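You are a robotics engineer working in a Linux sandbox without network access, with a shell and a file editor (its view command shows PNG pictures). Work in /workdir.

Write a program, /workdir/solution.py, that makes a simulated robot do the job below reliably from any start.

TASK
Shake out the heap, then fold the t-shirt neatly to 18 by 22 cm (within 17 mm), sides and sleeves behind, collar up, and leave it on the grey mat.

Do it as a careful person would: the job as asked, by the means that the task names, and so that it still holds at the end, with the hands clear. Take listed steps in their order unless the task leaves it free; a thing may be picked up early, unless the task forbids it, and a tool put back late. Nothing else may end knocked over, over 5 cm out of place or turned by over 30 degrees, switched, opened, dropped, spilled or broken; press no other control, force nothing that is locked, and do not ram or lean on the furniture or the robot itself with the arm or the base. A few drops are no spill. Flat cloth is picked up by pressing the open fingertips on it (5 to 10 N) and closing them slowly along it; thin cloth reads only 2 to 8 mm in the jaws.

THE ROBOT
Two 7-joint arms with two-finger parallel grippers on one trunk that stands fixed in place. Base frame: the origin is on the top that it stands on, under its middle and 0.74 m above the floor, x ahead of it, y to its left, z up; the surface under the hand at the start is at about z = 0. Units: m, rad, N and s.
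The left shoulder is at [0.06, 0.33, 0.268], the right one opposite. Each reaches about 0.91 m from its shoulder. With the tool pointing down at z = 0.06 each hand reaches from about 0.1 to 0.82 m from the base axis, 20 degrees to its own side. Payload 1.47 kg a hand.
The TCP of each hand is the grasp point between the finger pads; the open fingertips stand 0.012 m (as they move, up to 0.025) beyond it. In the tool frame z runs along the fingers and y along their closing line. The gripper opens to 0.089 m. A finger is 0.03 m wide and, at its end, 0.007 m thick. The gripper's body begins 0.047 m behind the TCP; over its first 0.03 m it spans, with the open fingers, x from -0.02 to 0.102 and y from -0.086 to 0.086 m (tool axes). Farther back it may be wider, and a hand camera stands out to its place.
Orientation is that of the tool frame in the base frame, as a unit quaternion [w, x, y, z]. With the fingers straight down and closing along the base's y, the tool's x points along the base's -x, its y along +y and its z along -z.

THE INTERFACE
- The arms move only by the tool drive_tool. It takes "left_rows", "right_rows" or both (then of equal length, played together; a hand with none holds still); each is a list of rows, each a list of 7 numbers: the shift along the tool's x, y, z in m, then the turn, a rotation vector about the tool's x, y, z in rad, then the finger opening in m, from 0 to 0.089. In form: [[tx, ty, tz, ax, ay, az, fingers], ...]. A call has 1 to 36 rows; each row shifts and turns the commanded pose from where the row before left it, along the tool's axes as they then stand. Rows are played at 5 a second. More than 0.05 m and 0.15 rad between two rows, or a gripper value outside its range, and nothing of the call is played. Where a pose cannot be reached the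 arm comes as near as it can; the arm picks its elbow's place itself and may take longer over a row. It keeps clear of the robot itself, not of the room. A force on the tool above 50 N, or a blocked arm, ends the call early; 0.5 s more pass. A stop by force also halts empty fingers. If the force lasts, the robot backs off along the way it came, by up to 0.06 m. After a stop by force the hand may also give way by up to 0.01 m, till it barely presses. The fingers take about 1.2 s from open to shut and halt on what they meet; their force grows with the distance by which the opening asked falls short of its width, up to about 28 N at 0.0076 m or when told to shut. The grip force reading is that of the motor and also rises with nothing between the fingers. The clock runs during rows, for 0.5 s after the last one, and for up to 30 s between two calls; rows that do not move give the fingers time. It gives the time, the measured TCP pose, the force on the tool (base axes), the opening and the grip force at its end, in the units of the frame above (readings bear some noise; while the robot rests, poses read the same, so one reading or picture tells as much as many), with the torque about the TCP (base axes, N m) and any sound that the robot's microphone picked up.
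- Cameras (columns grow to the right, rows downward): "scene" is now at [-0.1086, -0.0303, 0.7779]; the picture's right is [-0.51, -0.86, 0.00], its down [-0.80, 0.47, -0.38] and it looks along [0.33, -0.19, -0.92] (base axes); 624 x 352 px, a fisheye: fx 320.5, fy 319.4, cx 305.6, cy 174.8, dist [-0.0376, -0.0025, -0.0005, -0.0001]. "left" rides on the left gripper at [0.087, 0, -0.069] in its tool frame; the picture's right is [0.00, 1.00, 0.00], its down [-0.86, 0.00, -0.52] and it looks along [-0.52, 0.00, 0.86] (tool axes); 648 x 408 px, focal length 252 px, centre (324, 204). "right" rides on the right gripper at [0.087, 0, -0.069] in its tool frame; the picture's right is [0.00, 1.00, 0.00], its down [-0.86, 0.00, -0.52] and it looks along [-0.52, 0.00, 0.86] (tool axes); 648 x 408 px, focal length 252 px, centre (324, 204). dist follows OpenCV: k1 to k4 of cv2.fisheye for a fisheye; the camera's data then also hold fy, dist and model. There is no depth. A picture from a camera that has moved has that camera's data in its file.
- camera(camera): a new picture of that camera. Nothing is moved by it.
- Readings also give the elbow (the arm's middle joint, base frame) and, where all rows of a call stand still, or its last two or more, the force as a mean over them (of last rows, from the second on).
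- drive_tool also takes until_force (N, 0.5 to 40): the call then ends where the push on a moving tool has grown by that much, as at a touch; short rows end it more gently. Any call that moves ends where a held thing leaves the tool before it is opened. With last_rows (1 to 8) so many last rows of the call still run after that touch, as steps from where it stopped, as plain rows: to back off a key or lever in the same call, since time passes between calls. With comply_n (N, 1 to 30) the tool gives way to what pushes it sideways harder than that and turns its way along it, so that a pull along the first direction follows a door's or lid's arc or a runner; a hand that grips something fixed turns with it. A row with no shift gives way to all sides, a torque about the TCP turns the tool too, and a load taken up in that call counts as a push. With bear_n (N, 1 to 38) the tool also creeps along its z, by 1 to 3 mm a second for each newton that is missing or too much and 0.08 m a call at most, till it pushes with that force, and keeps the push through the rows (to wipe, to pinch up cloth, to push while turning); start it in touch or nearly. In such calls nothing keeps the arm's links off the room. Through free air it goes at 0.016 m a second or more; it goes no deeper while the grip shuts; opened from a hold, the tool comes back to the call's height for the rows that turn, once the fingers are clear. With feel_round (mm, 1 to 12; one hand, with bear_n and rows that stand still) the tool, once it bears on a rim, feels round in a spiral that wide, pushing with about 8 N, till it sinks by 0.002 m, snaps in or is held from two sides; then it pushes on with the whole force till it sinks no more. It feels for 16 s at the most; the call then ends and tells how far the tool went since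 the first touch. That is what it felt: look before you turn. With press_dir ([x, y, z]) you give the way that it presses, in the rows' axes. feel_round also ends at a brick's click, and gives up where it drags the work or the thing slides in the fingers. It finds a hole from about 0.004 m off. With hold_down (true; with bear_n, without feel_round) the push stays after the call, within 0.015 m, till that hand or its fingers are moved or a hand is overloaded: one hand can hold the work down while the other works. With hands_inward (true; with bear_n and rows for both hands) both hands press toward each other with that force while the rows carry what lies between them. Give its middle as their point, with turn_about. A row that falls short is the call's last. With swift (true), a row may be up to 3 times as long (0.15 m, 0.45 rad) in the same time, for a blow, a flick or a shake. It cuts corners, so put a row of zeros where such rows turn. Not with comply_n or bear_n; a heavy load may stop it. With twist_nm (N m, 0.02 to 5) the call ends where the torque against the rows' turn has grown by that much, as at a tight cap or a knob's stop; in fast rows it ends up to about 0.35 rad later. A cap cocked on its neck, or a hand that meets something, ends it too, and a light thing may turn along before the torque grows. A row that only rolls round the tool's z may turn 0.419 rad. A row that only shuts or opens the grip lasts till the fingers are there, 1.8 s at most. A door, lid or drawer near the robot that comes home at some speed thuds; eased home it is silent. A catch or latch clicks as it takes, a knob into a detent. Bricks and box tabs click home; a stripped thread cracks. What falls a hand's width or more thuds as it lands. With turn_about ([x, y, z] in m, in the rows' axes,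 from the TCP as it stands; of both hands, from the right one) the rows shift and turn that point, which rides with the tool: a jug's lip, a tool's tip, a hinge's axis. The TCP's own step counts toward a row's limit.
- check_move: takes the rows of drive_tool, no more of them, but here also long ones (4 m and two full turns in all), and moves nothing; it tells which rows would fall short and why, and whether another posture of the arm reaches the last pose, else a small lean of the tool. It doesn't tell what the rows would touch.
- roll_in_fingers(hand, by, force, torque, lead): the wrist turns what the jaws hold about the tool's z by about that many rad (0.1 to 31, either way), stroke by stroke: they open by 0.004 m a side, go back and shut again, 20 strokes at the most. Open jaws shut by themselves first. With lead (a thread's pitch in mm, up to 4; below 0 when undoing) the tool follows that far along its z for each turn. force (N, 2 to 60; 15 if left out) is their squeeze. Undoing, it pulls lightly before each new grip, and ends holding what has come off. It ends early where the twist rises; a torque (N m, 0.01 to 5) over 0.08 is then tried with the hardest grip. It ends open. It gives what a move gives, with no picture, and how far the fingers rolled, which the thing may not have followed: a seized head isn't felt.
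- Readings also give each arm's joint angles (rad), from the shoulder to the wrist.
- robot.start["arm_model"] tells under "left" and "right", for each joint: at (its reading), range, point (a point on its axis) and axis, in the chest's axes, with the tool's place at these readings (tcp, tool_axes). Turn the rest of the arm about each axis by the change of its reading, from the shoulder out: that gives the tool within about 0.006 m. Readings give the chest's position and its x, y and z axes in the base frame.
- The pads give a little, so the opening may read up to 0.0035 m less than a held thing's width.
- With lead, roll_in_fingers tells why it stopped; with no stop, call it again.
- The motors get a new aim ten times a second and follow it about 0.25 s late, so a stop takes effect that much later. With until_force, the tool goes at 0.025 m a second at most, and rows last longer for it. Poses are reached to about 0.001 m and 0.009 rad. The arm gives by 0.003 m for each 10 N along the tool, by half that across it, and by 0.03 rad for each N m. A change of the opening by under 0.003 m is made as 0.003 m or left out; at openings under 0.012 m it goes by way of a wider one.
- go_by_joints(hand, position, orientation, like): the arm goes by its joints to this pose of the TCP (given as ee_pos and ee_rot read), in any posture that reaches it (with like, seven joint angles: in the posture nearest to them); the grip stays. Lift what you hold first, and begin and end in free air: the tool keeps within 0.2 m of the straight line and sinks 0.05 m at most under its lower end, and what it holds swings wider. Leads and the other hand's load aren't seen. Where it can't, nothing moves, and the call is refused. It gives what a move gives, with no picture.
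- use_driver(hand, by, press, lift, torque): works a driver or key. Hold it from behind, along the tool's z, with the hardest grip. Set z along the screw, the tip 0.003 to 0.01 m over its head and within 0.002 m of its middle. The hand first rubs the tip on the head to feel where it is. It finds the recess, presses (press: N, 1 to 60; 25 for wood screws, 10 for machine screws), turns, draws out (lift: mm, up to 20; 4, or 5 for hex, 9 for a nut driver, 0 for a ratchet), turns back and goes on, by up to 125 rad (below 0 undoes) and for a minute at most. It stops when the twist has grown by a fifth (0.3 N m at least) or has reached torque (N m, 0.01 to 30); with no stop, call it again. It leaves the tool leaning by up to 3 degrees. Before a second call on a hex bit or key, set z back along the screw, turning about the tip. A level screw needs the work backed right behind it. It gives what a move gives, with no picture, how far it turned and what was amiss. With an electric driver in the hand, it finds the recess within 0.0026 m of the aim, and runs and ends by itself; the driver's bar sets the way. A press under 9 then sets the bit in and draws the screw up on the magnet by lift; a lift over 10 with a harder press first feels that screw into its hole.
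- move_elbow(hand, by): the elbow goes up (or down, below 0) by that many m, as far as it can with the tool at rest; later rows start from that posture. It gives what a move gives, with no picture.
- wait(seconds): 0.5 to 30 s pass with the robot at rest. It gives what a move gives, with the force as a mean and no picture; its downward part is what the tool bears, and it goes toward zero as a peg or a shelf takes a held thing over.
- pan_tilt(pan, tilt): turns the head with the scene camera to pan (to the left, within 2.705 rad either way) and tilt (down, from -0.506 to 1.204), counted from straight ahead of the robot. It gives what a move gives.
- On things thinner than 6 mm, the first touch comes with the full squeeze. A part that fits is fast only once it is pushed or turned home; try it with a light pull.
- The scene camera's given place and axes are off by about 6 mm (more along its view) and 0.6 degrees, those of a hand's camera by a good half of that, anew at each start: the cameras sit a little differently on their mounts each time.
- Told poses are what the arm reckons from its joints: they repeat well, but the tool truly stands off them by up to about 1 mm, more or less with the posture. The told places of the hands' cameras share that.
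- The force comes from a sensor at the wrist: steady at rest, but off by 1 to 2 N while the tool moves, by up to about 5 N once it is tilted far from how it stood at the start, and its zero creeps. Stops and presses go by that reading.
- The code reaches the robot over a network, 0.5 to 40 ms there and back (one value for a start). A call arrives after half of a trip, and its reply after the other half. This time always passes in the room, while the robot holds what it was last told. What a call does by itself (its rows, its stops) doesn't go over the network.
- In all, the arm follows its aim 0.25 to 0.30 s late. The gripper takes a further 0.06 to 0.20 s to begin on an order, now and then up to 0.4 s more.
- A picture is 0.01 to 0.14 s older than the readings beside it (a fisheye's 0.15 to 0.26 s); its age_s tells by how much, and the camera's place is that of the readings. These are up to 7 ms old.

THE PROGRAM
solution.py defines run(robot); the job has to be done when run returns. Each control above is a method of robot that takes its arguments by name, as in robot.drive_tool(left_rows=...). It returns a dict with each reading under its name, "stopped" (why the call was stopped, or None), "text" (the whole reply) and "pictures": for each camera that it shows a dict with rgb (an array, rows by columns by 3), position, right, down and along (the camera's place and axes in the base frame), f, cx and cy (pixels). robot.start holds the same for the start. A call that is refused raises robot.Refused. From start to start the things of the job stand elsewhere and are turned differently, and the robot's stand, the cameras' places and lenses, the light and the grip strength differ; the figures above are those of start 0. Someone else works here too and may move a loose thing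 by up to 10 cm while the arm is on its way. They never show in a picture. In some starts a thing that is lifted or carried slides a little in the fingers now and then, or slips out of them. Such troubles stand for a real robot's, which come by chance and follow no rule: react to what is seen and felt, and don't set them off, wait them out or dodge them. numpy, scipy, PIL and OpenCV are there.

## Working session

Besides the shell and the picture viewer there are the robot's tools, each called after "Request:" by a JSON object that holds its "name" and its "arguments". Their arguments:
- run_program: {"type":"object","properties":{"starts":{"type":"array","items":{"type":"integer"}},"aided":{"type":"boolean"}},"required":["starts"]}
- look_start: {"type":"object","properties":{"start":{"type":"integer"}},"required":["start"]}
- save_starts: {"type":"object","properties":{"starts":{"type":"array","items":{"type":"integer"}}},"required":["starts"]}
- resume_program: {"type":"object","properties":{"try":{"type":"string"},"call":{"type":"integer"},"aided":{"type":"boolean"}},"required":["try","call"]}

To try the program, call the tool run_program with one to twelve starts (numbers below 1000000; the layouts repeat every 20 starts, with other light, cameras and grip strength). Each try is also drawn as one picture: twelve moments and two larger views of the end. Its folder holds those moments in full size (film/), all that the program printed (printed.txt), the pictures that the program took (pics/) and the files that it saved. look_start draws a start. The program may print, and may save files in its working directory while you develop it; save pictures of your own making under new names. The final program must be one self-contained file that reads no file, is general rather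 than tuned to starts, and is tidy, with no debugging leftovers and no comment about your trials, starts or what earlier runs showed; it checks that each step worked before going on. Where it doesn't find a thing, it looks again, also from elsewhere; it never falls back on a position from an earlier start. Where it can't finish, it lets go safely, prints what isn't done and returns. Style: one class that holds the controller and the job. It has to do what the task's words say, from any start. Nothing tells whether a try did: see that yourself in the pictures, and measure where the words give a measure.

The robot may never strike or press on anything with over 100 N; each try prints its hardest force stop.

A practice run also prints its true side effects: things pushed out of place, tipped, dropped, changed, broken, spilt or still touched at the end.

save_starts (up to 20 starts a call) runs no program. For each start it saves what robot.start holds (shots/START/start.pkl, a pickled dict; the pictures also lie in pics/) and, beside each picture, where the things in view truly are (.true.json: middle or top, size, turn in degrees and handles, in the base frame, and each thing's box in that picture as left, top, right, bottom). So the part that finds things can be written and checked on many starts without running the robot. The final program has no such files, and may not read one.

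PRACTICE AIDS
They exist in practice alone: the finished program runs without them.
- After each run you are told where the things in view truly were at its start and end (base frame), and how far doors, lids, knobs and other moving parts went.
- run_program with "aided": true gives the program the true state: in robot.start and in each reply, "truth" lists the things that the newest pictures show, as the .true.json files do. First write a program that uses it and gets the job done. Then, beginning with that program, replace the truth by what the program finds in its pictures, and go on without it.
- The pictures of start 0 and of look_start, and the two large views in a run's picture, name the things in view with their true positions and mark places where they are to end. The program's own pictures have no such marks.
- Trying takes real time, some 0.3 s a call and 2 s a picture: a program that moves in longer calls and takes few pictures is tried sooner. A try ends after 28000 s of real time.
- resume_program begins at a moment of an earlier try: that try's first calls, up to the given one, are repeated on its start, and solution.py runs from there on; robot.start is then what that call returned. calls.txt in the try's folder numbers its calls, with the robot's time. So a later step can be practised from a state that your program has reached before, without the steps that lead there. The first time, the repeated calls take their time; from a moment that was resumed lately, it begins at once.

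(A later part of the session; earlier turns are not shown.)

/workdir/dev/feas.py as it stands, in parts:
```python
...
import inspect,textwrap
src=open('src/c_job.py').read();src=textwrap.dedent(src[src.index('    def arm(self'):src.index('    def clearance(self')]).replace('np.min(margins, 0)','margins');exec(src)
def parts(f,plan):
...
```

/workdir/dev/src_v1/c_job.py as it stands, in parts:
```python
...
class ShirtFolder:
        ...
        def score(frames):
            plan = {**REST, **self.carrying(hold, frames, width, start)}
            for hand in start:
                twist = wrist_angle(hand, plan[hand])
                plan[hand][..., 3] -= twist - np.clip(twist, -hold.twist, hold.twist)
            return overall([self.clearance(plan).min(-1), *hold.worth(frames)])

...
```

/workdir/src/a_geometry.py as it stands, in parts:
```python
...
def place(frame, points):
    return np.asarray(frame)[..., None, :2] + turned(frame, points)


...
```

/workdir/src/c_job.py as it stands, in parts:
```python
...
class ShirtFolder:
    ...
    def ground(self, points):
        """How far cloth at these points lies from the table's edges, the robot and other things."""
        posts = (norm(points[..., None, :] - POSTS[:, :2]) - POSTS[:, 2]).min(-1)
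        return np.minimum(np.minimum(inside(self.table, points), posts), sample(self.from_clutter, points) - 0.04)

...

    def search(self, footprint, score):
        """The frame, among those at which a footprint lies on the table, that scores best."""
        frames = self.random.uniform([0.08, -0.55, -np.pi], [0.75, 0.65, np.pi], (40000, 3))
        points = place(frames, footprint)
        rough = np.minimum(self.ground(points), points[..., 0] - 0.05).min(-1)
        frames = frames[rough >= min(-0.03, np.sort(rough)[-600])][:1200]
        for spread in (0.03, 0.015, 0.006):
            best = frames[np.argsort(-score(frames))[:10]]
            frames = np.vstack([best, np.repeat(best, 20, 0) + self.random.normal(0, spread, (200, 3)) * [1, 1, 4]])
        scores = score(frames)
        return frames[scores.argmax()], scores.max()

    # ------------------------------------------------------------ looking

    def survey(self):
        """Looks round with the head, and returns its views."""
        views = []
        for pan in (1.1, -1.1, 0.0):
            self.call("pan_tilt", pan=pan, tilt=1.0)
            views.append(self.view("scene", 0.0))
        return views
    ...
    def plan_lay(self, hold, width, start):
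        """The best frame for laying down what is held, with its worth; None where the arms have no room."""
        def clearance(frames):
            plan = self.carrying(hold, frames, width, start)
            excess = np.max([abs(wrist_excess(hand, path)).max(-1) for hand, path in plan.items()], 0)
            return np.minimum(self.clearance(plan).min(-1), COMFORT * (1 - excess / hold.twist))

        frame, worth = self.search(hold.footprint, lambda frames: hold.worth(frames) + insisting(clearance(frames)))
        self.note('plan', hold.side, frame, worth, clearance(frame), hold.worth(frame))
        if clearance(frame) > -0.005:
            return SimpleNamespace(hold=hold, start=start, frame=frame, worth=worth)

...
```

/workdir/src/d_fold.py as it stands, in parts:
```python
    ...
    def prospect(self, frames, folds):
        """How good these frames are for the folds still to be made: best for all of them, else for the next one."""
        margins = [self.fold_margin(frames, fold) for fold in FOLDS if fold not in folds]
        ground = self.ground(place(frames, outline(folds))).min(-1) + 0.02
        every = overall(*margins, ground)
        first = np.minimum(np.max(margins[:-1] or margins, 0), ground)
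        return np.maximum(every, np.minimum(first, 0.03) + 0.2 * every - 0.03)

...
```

```bash
cd /workdir && python3 - <<'EOF'
def sub(a,b,n=1):
    global s
    assert s.count(a)==n,(a,s.count(a));s=s.replace(a,b)
C='src/c_job.py';s=open(C).read()
i=s.index("    def search(");j=s.index("    # ------------------------------------------------------------ looking")
s=s[:i]+'''    def search(self, footprint, headings, score):
        """The frame that scores best among those, in a range of headings, at which a footprint lies on the table."""
        frames = self.random.uniform([0.08, -0.5, headings[0]], [0.75, 0.6, headings[1]], (40000, 3))
        points = place(frames, footprint)
        rough = np.minimum(self.ground(points), points[..., 0] - 0.0).min(-1)
        frames = frames[rough >= min(-0.03, np.sort(rough)[-600])][:2000]
        for keep, spread in ((40, 0.025), (20, 0.015), (10, 0.008), (5, 0.004)):
            best = frames[np.argsort(-score(frames))[:keep]]
            frames = np.vstack([best, np.repeat(best, 15, 0) + self.random.normal(0, spread, (15 * keep, 3)) * [1, 1, 4]])
        scores = score(frames)
        return frames[scores.argmax()], scores.max()

'''+s[j:]
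sub("        frame, worth = self.search(hold.footprint, lambda","        headings = np.pi / 2 * (1 + hold.side) + np.array([-1, 1]) * (1.6 if hold.side else np.pi)\n        frame, worth = self.search(hold.footprint, headings, lambda")
open(C,'w').write(s)
D='src/d_fold.py';s=open(D).read()
sub("np.maximum(every, np.minimum(first, 0.03) + 0.2 * every - 0.03)","np.where(every > 0.003, every, np.minimum(first, 0.02) + 0.1 * every - 0.02)")
open(D,'w').write(s)
EOF
(timeout 550 python3 dev/sim.py 4,14,3 0,1,3 > /tmp/a.txt 2>&1 & timeout 550 python3 dev/sim.py 0,9,2,5 0,1,3 > /tmp/b.txt 2>&1; wait); cat /tmp/a.txt /tmp/b.txt | cut -c1-200
```

```text
4 0 151s/12s travel 0.022 ti56 en-8 sh56 side1 drag(8,0,-15) side-1 half
4 1 227s/10s travel 0.017 ti60 en-8U en169 en126 sh49 side1 drag(11,-2,-20) side-1 drag(-4,-2,-6) half
4 3 230s/25s travel 0.015 ti54 en-8U en126U sh48U en-8 sh48 side1 drag(10,-3,-20) side-1 half
14 0 147s/15s travel 0.020 ti-148 en-14 sh34 side-1 side1 drag(8,2,-11) half
14 1 171s/16s travel 0.022 ti-150 en-12U en123 sh38 side1 side-1 drag(8,1,-16) half
14 3 171s/16s travel 0.020 ti-146 en-14U en123 sh38 side1 side-1 drag(10,1,-13) half
3 0 136s/5s travel 0.007 ti-120 en0 sh-17 side-1 side1 half
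3 1 182s/12s travel 0.014 ti-126 en0U en142 sh6 side-1 side1 half
3 3 184s/13s travel 0.004 ti-126 en1U en142 sh-11 side-1 side1 half
0 0 153s/15s travel 0.031 ti60 en-7 sh57 side1 drag(9,0,-19) side-1 half
0 1 233s/19s travel 0.030 ti57 en-7U en126 en126 en127 sh49 side1 drag(10,1,-20) side-1 half
Traceback (most recent call last):
  File "/workdir/dev/sim.py", line 65, in <module>
    for s in sys.argv[2].split(','):trial(int(l),int(s),len(sys.argv)>3)
                                    ~~~~~^^^^^^^^^^^^^^^^^^^^^^^^^^^^^^^
  File "/workdir/dev/sim.py", line 61, in trial
    f.get_ready=lambda:None;t=time.time();V['rounds']=11;f.run()
                                                         ~~~~~^^
  File "<string>", line 1124, in run
  File "<string>", line 1117, in next_step
  File "<string>", line 1100, in spread_out
  File "/workdir/dev/sim.py", line 36, in shake_out
    so(lay);n=lay.hold.name;L=lay.frame
    ~~^^^^^
  File "<string>", line 834, in shake_out
  File "<string>", line 549, in move
  File "<string>", line 525, in play
  File "<string>", line 452, in call
  File "<string>", line 19, in drive_tool
AssertionError: [ 0.     0.002  0.    -0.001 -0.021  2.324  0.   ]
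```

```bash
cd /workdir && cat src/*.py | sed -n 834p; timeout 400 python3 dev/sim.py 0 3 v 2>&1 | grep -v "travel\|whole" | cut -c1-230 | grep -B6 Traceback
```

```text
        self.move({hand: path[:5] for hand, path in self.carrying(hold, frame, width, start).items()})
  t53.2 yoke [0.061 0.089 0.53 ] 0.000721187680028379
  t53.2 plan 1.0 [ 0.165 -0.073  1.967] 0.011656397225045318 0.00953869519428524 0.020794788666759746
  t53.2 ends {'left': array([0.221, 0.451, 0.028, 1.421, 0.   , 0.   ]), 'right': array([ 0.147, -0.036,  0.028, -1.721,  0.   ,  0.   ])} [ 0.165 -0.073  1.967] 0.011656397225045318 1.0
  t88.9 yoke [ 0.092 -0.24   1.275] 0.0007789318915456533
  t88.9 plan -1.0 [0.142 0.386 0.544] -0.030782833632774682 -0.0023240059161458238 0.018534397722798183
  t88.9 ends {'left': array([-0.05 , -0.187,  0.028, -2.756,  0.   ,  0.   ]), 'right': array([ 0.408, -0.001,  0.028,  0.385,  0.   ,  0.   ])} [0.142 0.386 0.544] -0.030782833632774682 -1.0
Traceback (most recent call last):
```

```bash
cd /workdir && ls . dev src && wc -l src/*.py && cat src/a_geometry.py src/b_vision.py
```

```text
.:
dev
pics
runs
shots
solution.py
src
start0

dev:
armdata.py
b1.py
build.py
e1.py
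e2.py
e3.py
e4.py
e5.py
e6.py
feas.py
fl.py
geo.py
hook.py
kin.py
lib0.py
lib1.py
lib2.py
lk.py
looks.py
maps.py
mock.py
off.py
sheet.py
sim.py
sn.py
src_v1
t.py
t2.py
tr.py

src:
a_geometry.py
b_vision.py
c_job.py
d_fold.py
  166 src/a_geometry.py
  199 src/b_vision.py
  577 src/c_job.py
  192 src/d_fold.py
 1134 total
"""Shake out a heaped t-shirt, fold it to a neat rectangle and leave it on the grey mat.

A pose of a hand is [x, y, z, yaw, lean_x, lean_y]: yaw is the heading of the hand's camera side and
lean the direction and angle by which the fingers point away from straight down.  A frame is
[x, y, heading]; a frame of the shirt has its origin in the middle of the hem and heads to the collar.
"""
import contextlib
import itertools
from types import SimpleNamespace

import cv2
import numpy as np
from scipy import ndimage, optimize
from scipy.spatial.transform import Rotation

# The robot.
HANDS = ("left", "right")
SHOULDER = {"left": np.array([0.06, 0.33]), "right": np.array([0.06, -0.33])}
SHOULDER_HEIGHT, UPPER_ARM, FOREARM = 0.268, 0.298, 0.351
POSTS = np.array([[0.06, 0.33, 0.07], [0.06, -0.33, 0.07], [0.0, 0.0, 0.06], [0.045, 0.0, 0.035]])
REST = {"left": np.array([0.47, 0.35, 0.3, 0, 0, 0]), "right": np.array([0.47, -0.35, 0.3, 0, 0, 0])}
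MIDDLE = np.array([0.38, 0.02])    # where both hands work best
PLAIN_POSTURE = [0.0, 0.0, 0.0, 1.4, 0.0, 1.4, 0.0]
WRIST_RANGE = 2.75
WIDE, SPAN = 0.089, 0.04          # finger openings for looking and for pinching
TOUCH, HOVER = 0.028, 0.12        # tool heights with shut fingertips on the top, and above the cloth
COMFORT = 0.04                    # a clearance beyond which more is no better

# The shirt: the size asked for, and half of its outline from the hem to the collar, open and folded in.
WIDTH, LENGTH, TOLERANCE = 0.18, 0.22, 0.017
HALF_OPEN = np.array([[0, 0], [0.158, 0], [0.158, 0.255], [0.2, 0.245], [0.246, 0.324], [0.137, 0.394],
                      [0.062, 0.421], [0.052, 0.437], [0.04, 0.425], [0, 0.422]])
HALF_FOLDED = np.vstack([[[0, 0], [WIDTH / 2, 0], [WIDTH / 2, 0.41]], HALF_OPEN[6:]])
RIGHT, LEFT, HALF = FOLDS = (1, -1, 0)    # the two side folds, by the sign of their side, and the last fold

# The grid on which the table is seen from above.
CELL, GRID_CORNER = 0.002, np.array([-0.4, -1.0])
GRID = np.stack(np.mgrid[0:700, 0:1000], -1) * CELL + GRID_CORNER


def unit(angle):
    return np.stack([np.cos(angle), np.sin(angle)], -1)


def heading(vector):
    return np.arctan2(vector[..., 1], vector[..., 0])


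def norm(vector):
    return np.sqrt((vector * vector).sum(-1))


def wrap(angle):
    return (angle + np.pi) % (2 * np.pi) - np.pi


def turned(frame, vectors):
    """Vectors (across, along) of one or many frames, in base axes."""
    along = unit(np.asarray(frame)[..., 2, None])
    vectors = np.asarray(vectors, float)
    return vectors[..., :1] * along[..., ::-1] * [1, -1] + vectors[..., 1:] * along


def place(frame, points):
    return np.asarray(frame)[..., None, :2] + turned(frame, points)


def local(frame, points):
    """Points of the base frame as (across, along) of a frame."""
    return (points - frame[:2]) @ unit(np.array([frame[2] - np.pi / 2, frame[2]])).T


def place_poses(frame, poses):
    """Hand poses given in one or many frames, in the base frame."""
    poses = np.asarray(poses, float)
    yaw = poses[:, 3] + np.asarray(frame)[..., 2, None] - np.pi / 2
    return np.concatenate([place(frame, poses[:, :2]), np.stack([poses[:, 2] + 0 * yaw, yaw], -1),
                           turned(frame, poses[:, 4:])], -1)


def inside(box, points):
    """How far points lie inside a box (frame, low corner, high corner); below zero outside."""
    at = local(box.frame, points)
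    return np.minimum(at - box.low, box.high - at).min(-1)


def sample(field, points):
    cells = np.moveaxis((np.asarray(points) - GRID_CORNER) / CELL, -1, 0)
    return ndimage.map_coordinates(field, cells.reshape(2, -1), order=1, mode="nearest").reshape(cells.shape[1:])


def distance_from(mask):
    return np.minimum(cv2.distanceTransform((~mask).astype(np.uint8), cv2.DIST_L2, 5) * CELL, 1.0)


def outline(folds=()):
    """The corners of the shirt's outline after these side folds."""
    right, left = (HALF_FOLDED if side in folds else HALF_OPEN for side in (RIGHT, LEFT))
    return np.vstack([right, left[-2:0:-1] * [-1, 1]])


def pattern(folds=()):
    """Evenly spaced points of that outline without the sleeves, each with its outward normal."""
    corners, rows = outline(folds), []
    for a, b in zip(corners, np.roll(corners, -1, 0)):
        count = round(norm(b - a) / 0.005)
        rows += [[*(a + (b - a) * (i + 0.5) / count), *unit(heading(b - a) - np.pi / 2)] for i in range(count)]
    rows = np.array(rows)
    return rows[(abs(rows[:, 0]) < 0.1) | (abs(rows[:, 1] - 0.303) > 0.076)]


YOKE = pattern()[pattern()[:, 1] > 0.3]
PACKAGE = np.array([[-WIDTH / 2, 0], [WIDTH / 2, 0], [WIDTH / 2, LENGTH], [-WIDTH / 2, LENGTH]])


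# ---------------------------------------------------------------- the arms

def arm_shape(radius, height, lean):
    """For a tool at that distance from its shoulder: how far the wrist is from the shoulder and
    how far the elbow stands out toward the tool."""
    out = radius - 0.25 * np.sin(lean) - 0.076 * np.cos(lean)
    up = height + 0.25 * np.cos(lean) - 0.076 * np.sin(lean) - SHOULDER_HEIGHT
    stretch = np.hypot(out, up) + 1e-9
    cosine = (UPPER_ARM ** 2 + stretch ** 2 - FOREARM ** 2) / (2 * UPPER_ARM * stretch)
    return stretch, UPPER_ARM * np.cos(np.arctan2(up, out) + np.arccos(np.clip(cosine, -1, 1)))


def lean_limits():
    """By radius, height and room behind the shoulder in cm: the least outward lean that keeps the arm from
    stretching out, and the most that keeps its elbow within that room."""
    radius, height, lean = np.mgrid[0:1:0.01, 0:0.7:0.01, -0.55:0.85:0.01]
    stretch, elbow = arm_shape(radius, height, lean)
    least = np.where((stretch > 0.615) & (radius > 0.3), lean, -0.55).max(-1)
    most = [np.where((elbow < -room) | (stretch < 0.12), lean, 0.85).min(-1) for room in np.arange(0, 0.145, 0.01)]
    return np.stack([least] * len(most), -1), np.stack(most, -1)


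LEAST_LEAN, MOST_LEAN = lean_limits()
BEARINGS = np.linspace(-np.pi, np.pi, 61)
DISC_RADII = np.array([0.042, 0.042, 0.04, 0.055, 0.055, 0.055, 0.055, 0.06])


def elbow_margin(room, elbow, out):
    """How far an elbow, with its housing and its drift to either side, stays from the walls."""
    aside = 0.1 * out[..., ::-1] * [1, -1]
    return np.minimum(inside(room, elbow + aside), inside(room, elbow - aside)) - 0.085


def wrist_angle(hand, pose):
    return pose[..., 3] - heading(pose[..., :2] - SHOULDER[hand])


def wrist_excess(hand, pose):
    """By how much a pose asks the wrist to turn farther than it can."""
    twist = wrist_angle(hand, pose)
    return twist - np.clip(twist, -WRIST_RANGE, WRIST_RANGE)


def unwound(hand, path, flip):
    """A path with the tool turned by flip about its own axis and its yaw counted from the arm's direction."""
    path = path.copy()
    path[..., 3] += flip
    twist = wrist_angle(hand, path)
    middle = (twist.min(-1, keepdims=True) + twist.max(-1, keepdims=True)) / 2
    path[..., 3] += wrap(middle) - middle
    return path

# ---------------------------------------------------------------- pictures

def project(picture, points):
    offset = np.asarray(points, np.float32) - np.float32(picture["position"])
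    x, y, z = (offset @ np.float32(picture[axis]) for axis in ("right", "down", "along"))
    if picture.get("model") == "fisheye":
        radius = np.hypot(x, y) + 1e-9
        angle = np.arctan2(radius, z)
        scale = angle * np.polyval([*picture["dist"][::-1], 1], angle ** 2) / radius
        scale = np.where(angle < 1.2, scale, 1e4)
    else:
        scale = 1 / np.maximum(z, 1e-4)
    return np.stack([picture["cx"] + picture["f"] * x * scale,
                     picture["cy"] + picture.get("fy", picture["f"]) * y * scale], -1).astype(np.float32)


def clear_of_fingers(picture, opening):
    """The pixels of a hand's picture that its own fingers don't cover."""
    camera = dict(picture, position=[0.087, 0, -0.069], right=[0, 1, 0], down=[-0.854, 0, -0.52],
                  along=[-0.52, 0, 0.854])
    clear = np.ones(picture["rgb"].shape[:2], np.uint8)
    tip = 0.029 - 0.13 * opening
    for side in (1, -1):
        corners = [[x, side * (opening / 2 + y), z] for x in (-0.018, 0.018)
                   for y, z in ((-0.006, tip), (0.012, tip), (-0.006, -0.05), (0.028, -0.035))]
        cv2.fillConvexPoly(clear, cv2.convexHull(project(camera, corners).astype(np.int32)), 0)
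    return clear


def from_above(picture, opening=None, height=0.005):
    """A picture laid onto the table's grid as yellowness, redness and lightness, and what it covers."""
    red, green, blue = np.moveaxis(np.log(cv2.GaussianBlur(np.float32(picture["rgb"]), (0, 0), 0.7) + 6), -1, 0)
    clear = np.ones(red.shape, np.uint8) if opening is None else clear_of_fingers(picture, opening)
    yellow = 2 * green - red - blue
    others = yellow[(yellow < 0.3) & (clear > 0)]
    yellow -= np.median(others) if others.size else 0
    pixels = project(picture, np.dstack([GRID, np.full(GRID.shape[:2], height)]))
    layers = (cv2.remap(np.float32(layer), pixels, None, cv2.INTER_LINEAR) for layer in (yellow, red - blue, green, clear))
    yellow, red, light, seen = layers
    return SimpleNamespace(yellow=yellow, red=red, light=light, seen=seen > 0.99)


def merged(view, earlier):
    """A view with its gaps filled from an earlier one."""
    if earlier is None:
        return view
    layers = {name: np.where(view.seen, layer, getattr(earlier, name)) for name, layer in vars(view).items()}
    return SimpleNamespace(**layers)


def opened(mask, size):
    return cv2.morphologyEx(mask.astype(np.uint8), cv2.MORPH_OPEN, np.ones((size, size), np.uint8)) > 0


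def largest_patch(mask):
    """The contour of a mask's largest patch, or None if it is small."""
    contours = cv2.findContours(mask.astype(np.uint8), cv2.RETR_EXTERNAL, cv2.CHAIN_APPROX_NONE)[0]
    contour = max(contours, key=cv2.contourArea, default=None)
    return None if contour is None or cv2.contourArea(contour) * CELL ** 2 < 0.002 else contour


def filled(contour):
    return cv2.drawContours(np.zeros(GRID.shape[:2], np.uint8), [contour], 0, 1, -1) > 0


def find_shirt(view):
    """The largest yellow patch of a view together with its blue print, or None."""
    contour = largest_patch(opened((view.yellow > 0.28) & view.seen, 2))
    if contour is None:
        return None
    yellow = filled(contour)
    printed = opened(filled(cv2.convexHull(contour)) & view.seen & (view.red < np.median(view.red[yellow]) - 1.12), 3)
    contour = largest_patch(yellow | (distance_from(printed) < 0.005) & filled(cv2.convexHull(contour)))
    mask, edge = filled(contour), contour[:, 0, ::-1] * CELL + GRID_CORNER
    outside = distance_from(mask) - distance_from(~mask)
    return SimpleNamespace(mask=mask, edge=edge, cells=GRID[mask], area=mask.sum() * CELL ** 2,
                           middle=(edge.min(0) + edge.max(0)) / 2, print=GRID[printed],
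                           outside=cv2.GaussianBlur(outside, (0, 0), 0.7),
                           whole=sample(distance_from(~view.seen), edge).min() > 0.005)


def misfit(shirt, frame, part):
    """How far, on average, a part of the shirt's pattern is from the outline seen."""
    errors = [abs(sample(shirt.outside, place(frame, part[:, :2] + step * part[:, 2:])) - step)
              for step in (-0.005, 0.005)]
    return np.minimum((errors[0] + errors[1]) / 2, 0.015).mean(-1)


def refine_pattern(shirt, start, part):
    """The frame near a given one at which a part of the pattern lies best on the outline seen, and its misfit."""
    pivot = part[None, :, :2].mean(1)

    def changed(change):
        frame = start + change * [1, 1, 5]
        frame[:2] += (turned(start, pivot) - turned(frame, pivot))[0]
        return frame

    found = optimize.minimize(lambda change: misfit(shirt, changed(change), part), np.zeros(3), method="Nelder-Mead",
                              options=dict(initial_simplex=0.005 * np.eye(4, 3), xatol=3e-4, fatol=1e-5))
    return changed(found.x), found.fun


def fit_pattern(shirt, part, angles=np.arange(0, 2 * np.pi, 0.1)):
    """The frame, at about one of these headings, at which a part of the pattern fits best, and its misfit."""
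    frames = np.array([[*point, angle] for point in shirt.edge[::3] for angle in angles])
    frames[:, :2] -= turned(frames, part[None, len(part) // 2, :2])[:, 0]
    rough = misfit(shirt, frames, part[::1 + len(part) // 40])
    return min((refine_pattern(shirt, start, part) for start in frames[np.argsort(rough)[:8]]), key=lambda fit: fit[1])


def edge_from(shirt, frame, start, direction):
    """Where the outline is met on the way from a point of the shirt; all in the shirt's frame."""
    points = np.asarray(start) + np.arange(0, 0.35, 0.001)[:, None] * direction
    return points[np.argmax(sample(shirt.outside, place(frame, points)) > 0)]


def side_edge(shirt, frame, side):
    return np.median([edge_from(shirt, frame, (0, along), [side, 0])[0] for along in np.arange(0.04, 0.39, 0.03)])


def hem_edge(shirt, frame):
    return np.median([edge_from(shirt, frame, (across, 0.1), [0, -1])[1] for across in np.arange(-0.06, 0.07, 0.02)])


def top_edge(shirt, frame, across):
    return edge_from(shirt, frame, (across, 0.33), [0, 1])[1]


def spread(shirt, frame, side):
    """For one side of an open shirt: how far the collar stands out from the shoulder and the sleeve from the middle."""
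    collar = max(top_edge(shirt, frame, side * across) for across in np.arange(0.02, 0.065, 0.005))
    return collar - top_edge(shirt, frame, side * 0.085), (side * local(frame, shirt.edge)[:, 0]).max()


def find_tips(shirt):
    """The corners that stick out of the outline: where to pinch each, its direction and how blunt it is."""
    hull = cv2.convexHull(np.float32(shirt.edge))[:, 0]
    tips = []
    for point in hull:
        near = shirt.cells[norm(shirt.cells - point) < 0.04]
        direction = heading(point - near.mean(0))
        tips.append(SimpleNamespace(point=point - 0.012 * unit(direction), direction=direction,
                                    blunt=len(near) * CELL ** 2 / (np.pi * 0.04 ** 2)))
    kept = []
    for tip in sorted(tips, key=lambda tip: tip.blunt):
        if all(norm(tip.point - other.point) > 0.04 for other in kept):
            kept.append(tip)
    return kept


def against_mat(view):
    """Redness and lightness of a view compared with those of the mat, on which the robot stands."""
    ahead = view.seen & (view.yellow < 0.2) & (GRID[..., 0] > 0.09) & (norm(GRID) < 0.24)
    if ahead.sum() < 300:
        return None
    return view.red - np.median(view.red[ahead]), view.light - np.median(view.light[ahead])


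def map_table(views):
    """Boxes of the mat, of the table and of the room that the arms may use. Later views count more."""
    red, light, yellow = np.zeros((3, *GRID.shape[:2]), np.float32)
    for view in views:
        colours = against_mat(view)
        if colours:
            red[view.seen], light[view.seen] = (layer[view.seen] for layer in colours)
            yellow[view.seen] = view.yellow[view.seen]
    wood = opened((red > 0.23) & (light > np.maximum(0.4 - 2.4 * red, -1.0)), 2)
    wood[[0, -1]] = wood[:, [0, -1]] = False
    grey = opened((abs(red) < 0.14) & (abs(light) < 0.4), 3)
    rim = GRID[wood & (distance_from(~wood) < 1.5 * CELL) & (yellow < 0.1)]
    angles = np.radians(np.arange(0, 90, 0.5))
    bins = np.arange(-1.5, 1.5, 0.008)
    frame = np.array([0.18, 0, max(angles, key=lambda angle: sum(
        (np.histogram(rim @ unit(angle + turn), bins)[0] ** 2).sum() for turn in (0, np.pi / 2)))])

    pieces = ndimage.label(wood)[0]
    mat = ndimage.label(grey)[0]
    mat = mat == np.argmax(np.bincount(mat[norm(GRID - frame[:2]) < 0.2])[1:]) + 1
    wood &= np.isin(pieces, pieces[distance_from(mat) < 0.015])

    steps = np.arange(0, 1.1, CELL)
    ends = np.zeros((3, 2, 2))
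    for axis, (side, sign) in itertools.product((0, 1), enumerate((-1, 1))):
        rays = np.stack(np.meshgrid(sign * steps, np.arange(-0.55, 0.55, 0.005)), -1)
        rays = place(frame, rays[..., ::-1] if axis else rays)
        on_wood, on_mat, dark = (sample(np.float32(layer), rays) > 0.5
                                 for layer in (wood & (yellow < 0.2), mat, light < -0.35))
        index = np.arange(len(rays))
        first, last = on_wood.argmax(1), len(steps) - 1 - on_wood[:, ::-1].argmax(1)
        beside_mat = (first > 8) & on_mat[index, first - 8]
        outermost = on_wood.any(1)
        outermost &= abs(last - np.quantile(last[outermost], 0.8)) < 15
        floor = np.mean([dark[i, last[i] + 30:last[i] + 120].sum() / 90 for i in index[outermost]]) > 0.2
        table = np.median(steps[last[outermost]]) + CELL
        rim = np.median(steps[first[beside_mat]]) if beside_mat.any() else table
        ends[:, side, axis] = sign * np.array([rim, table, table + 0.5 * floor])
    return [SimpleNamespace(frame=frame, low=low, high=high) for low, high in ends]
```

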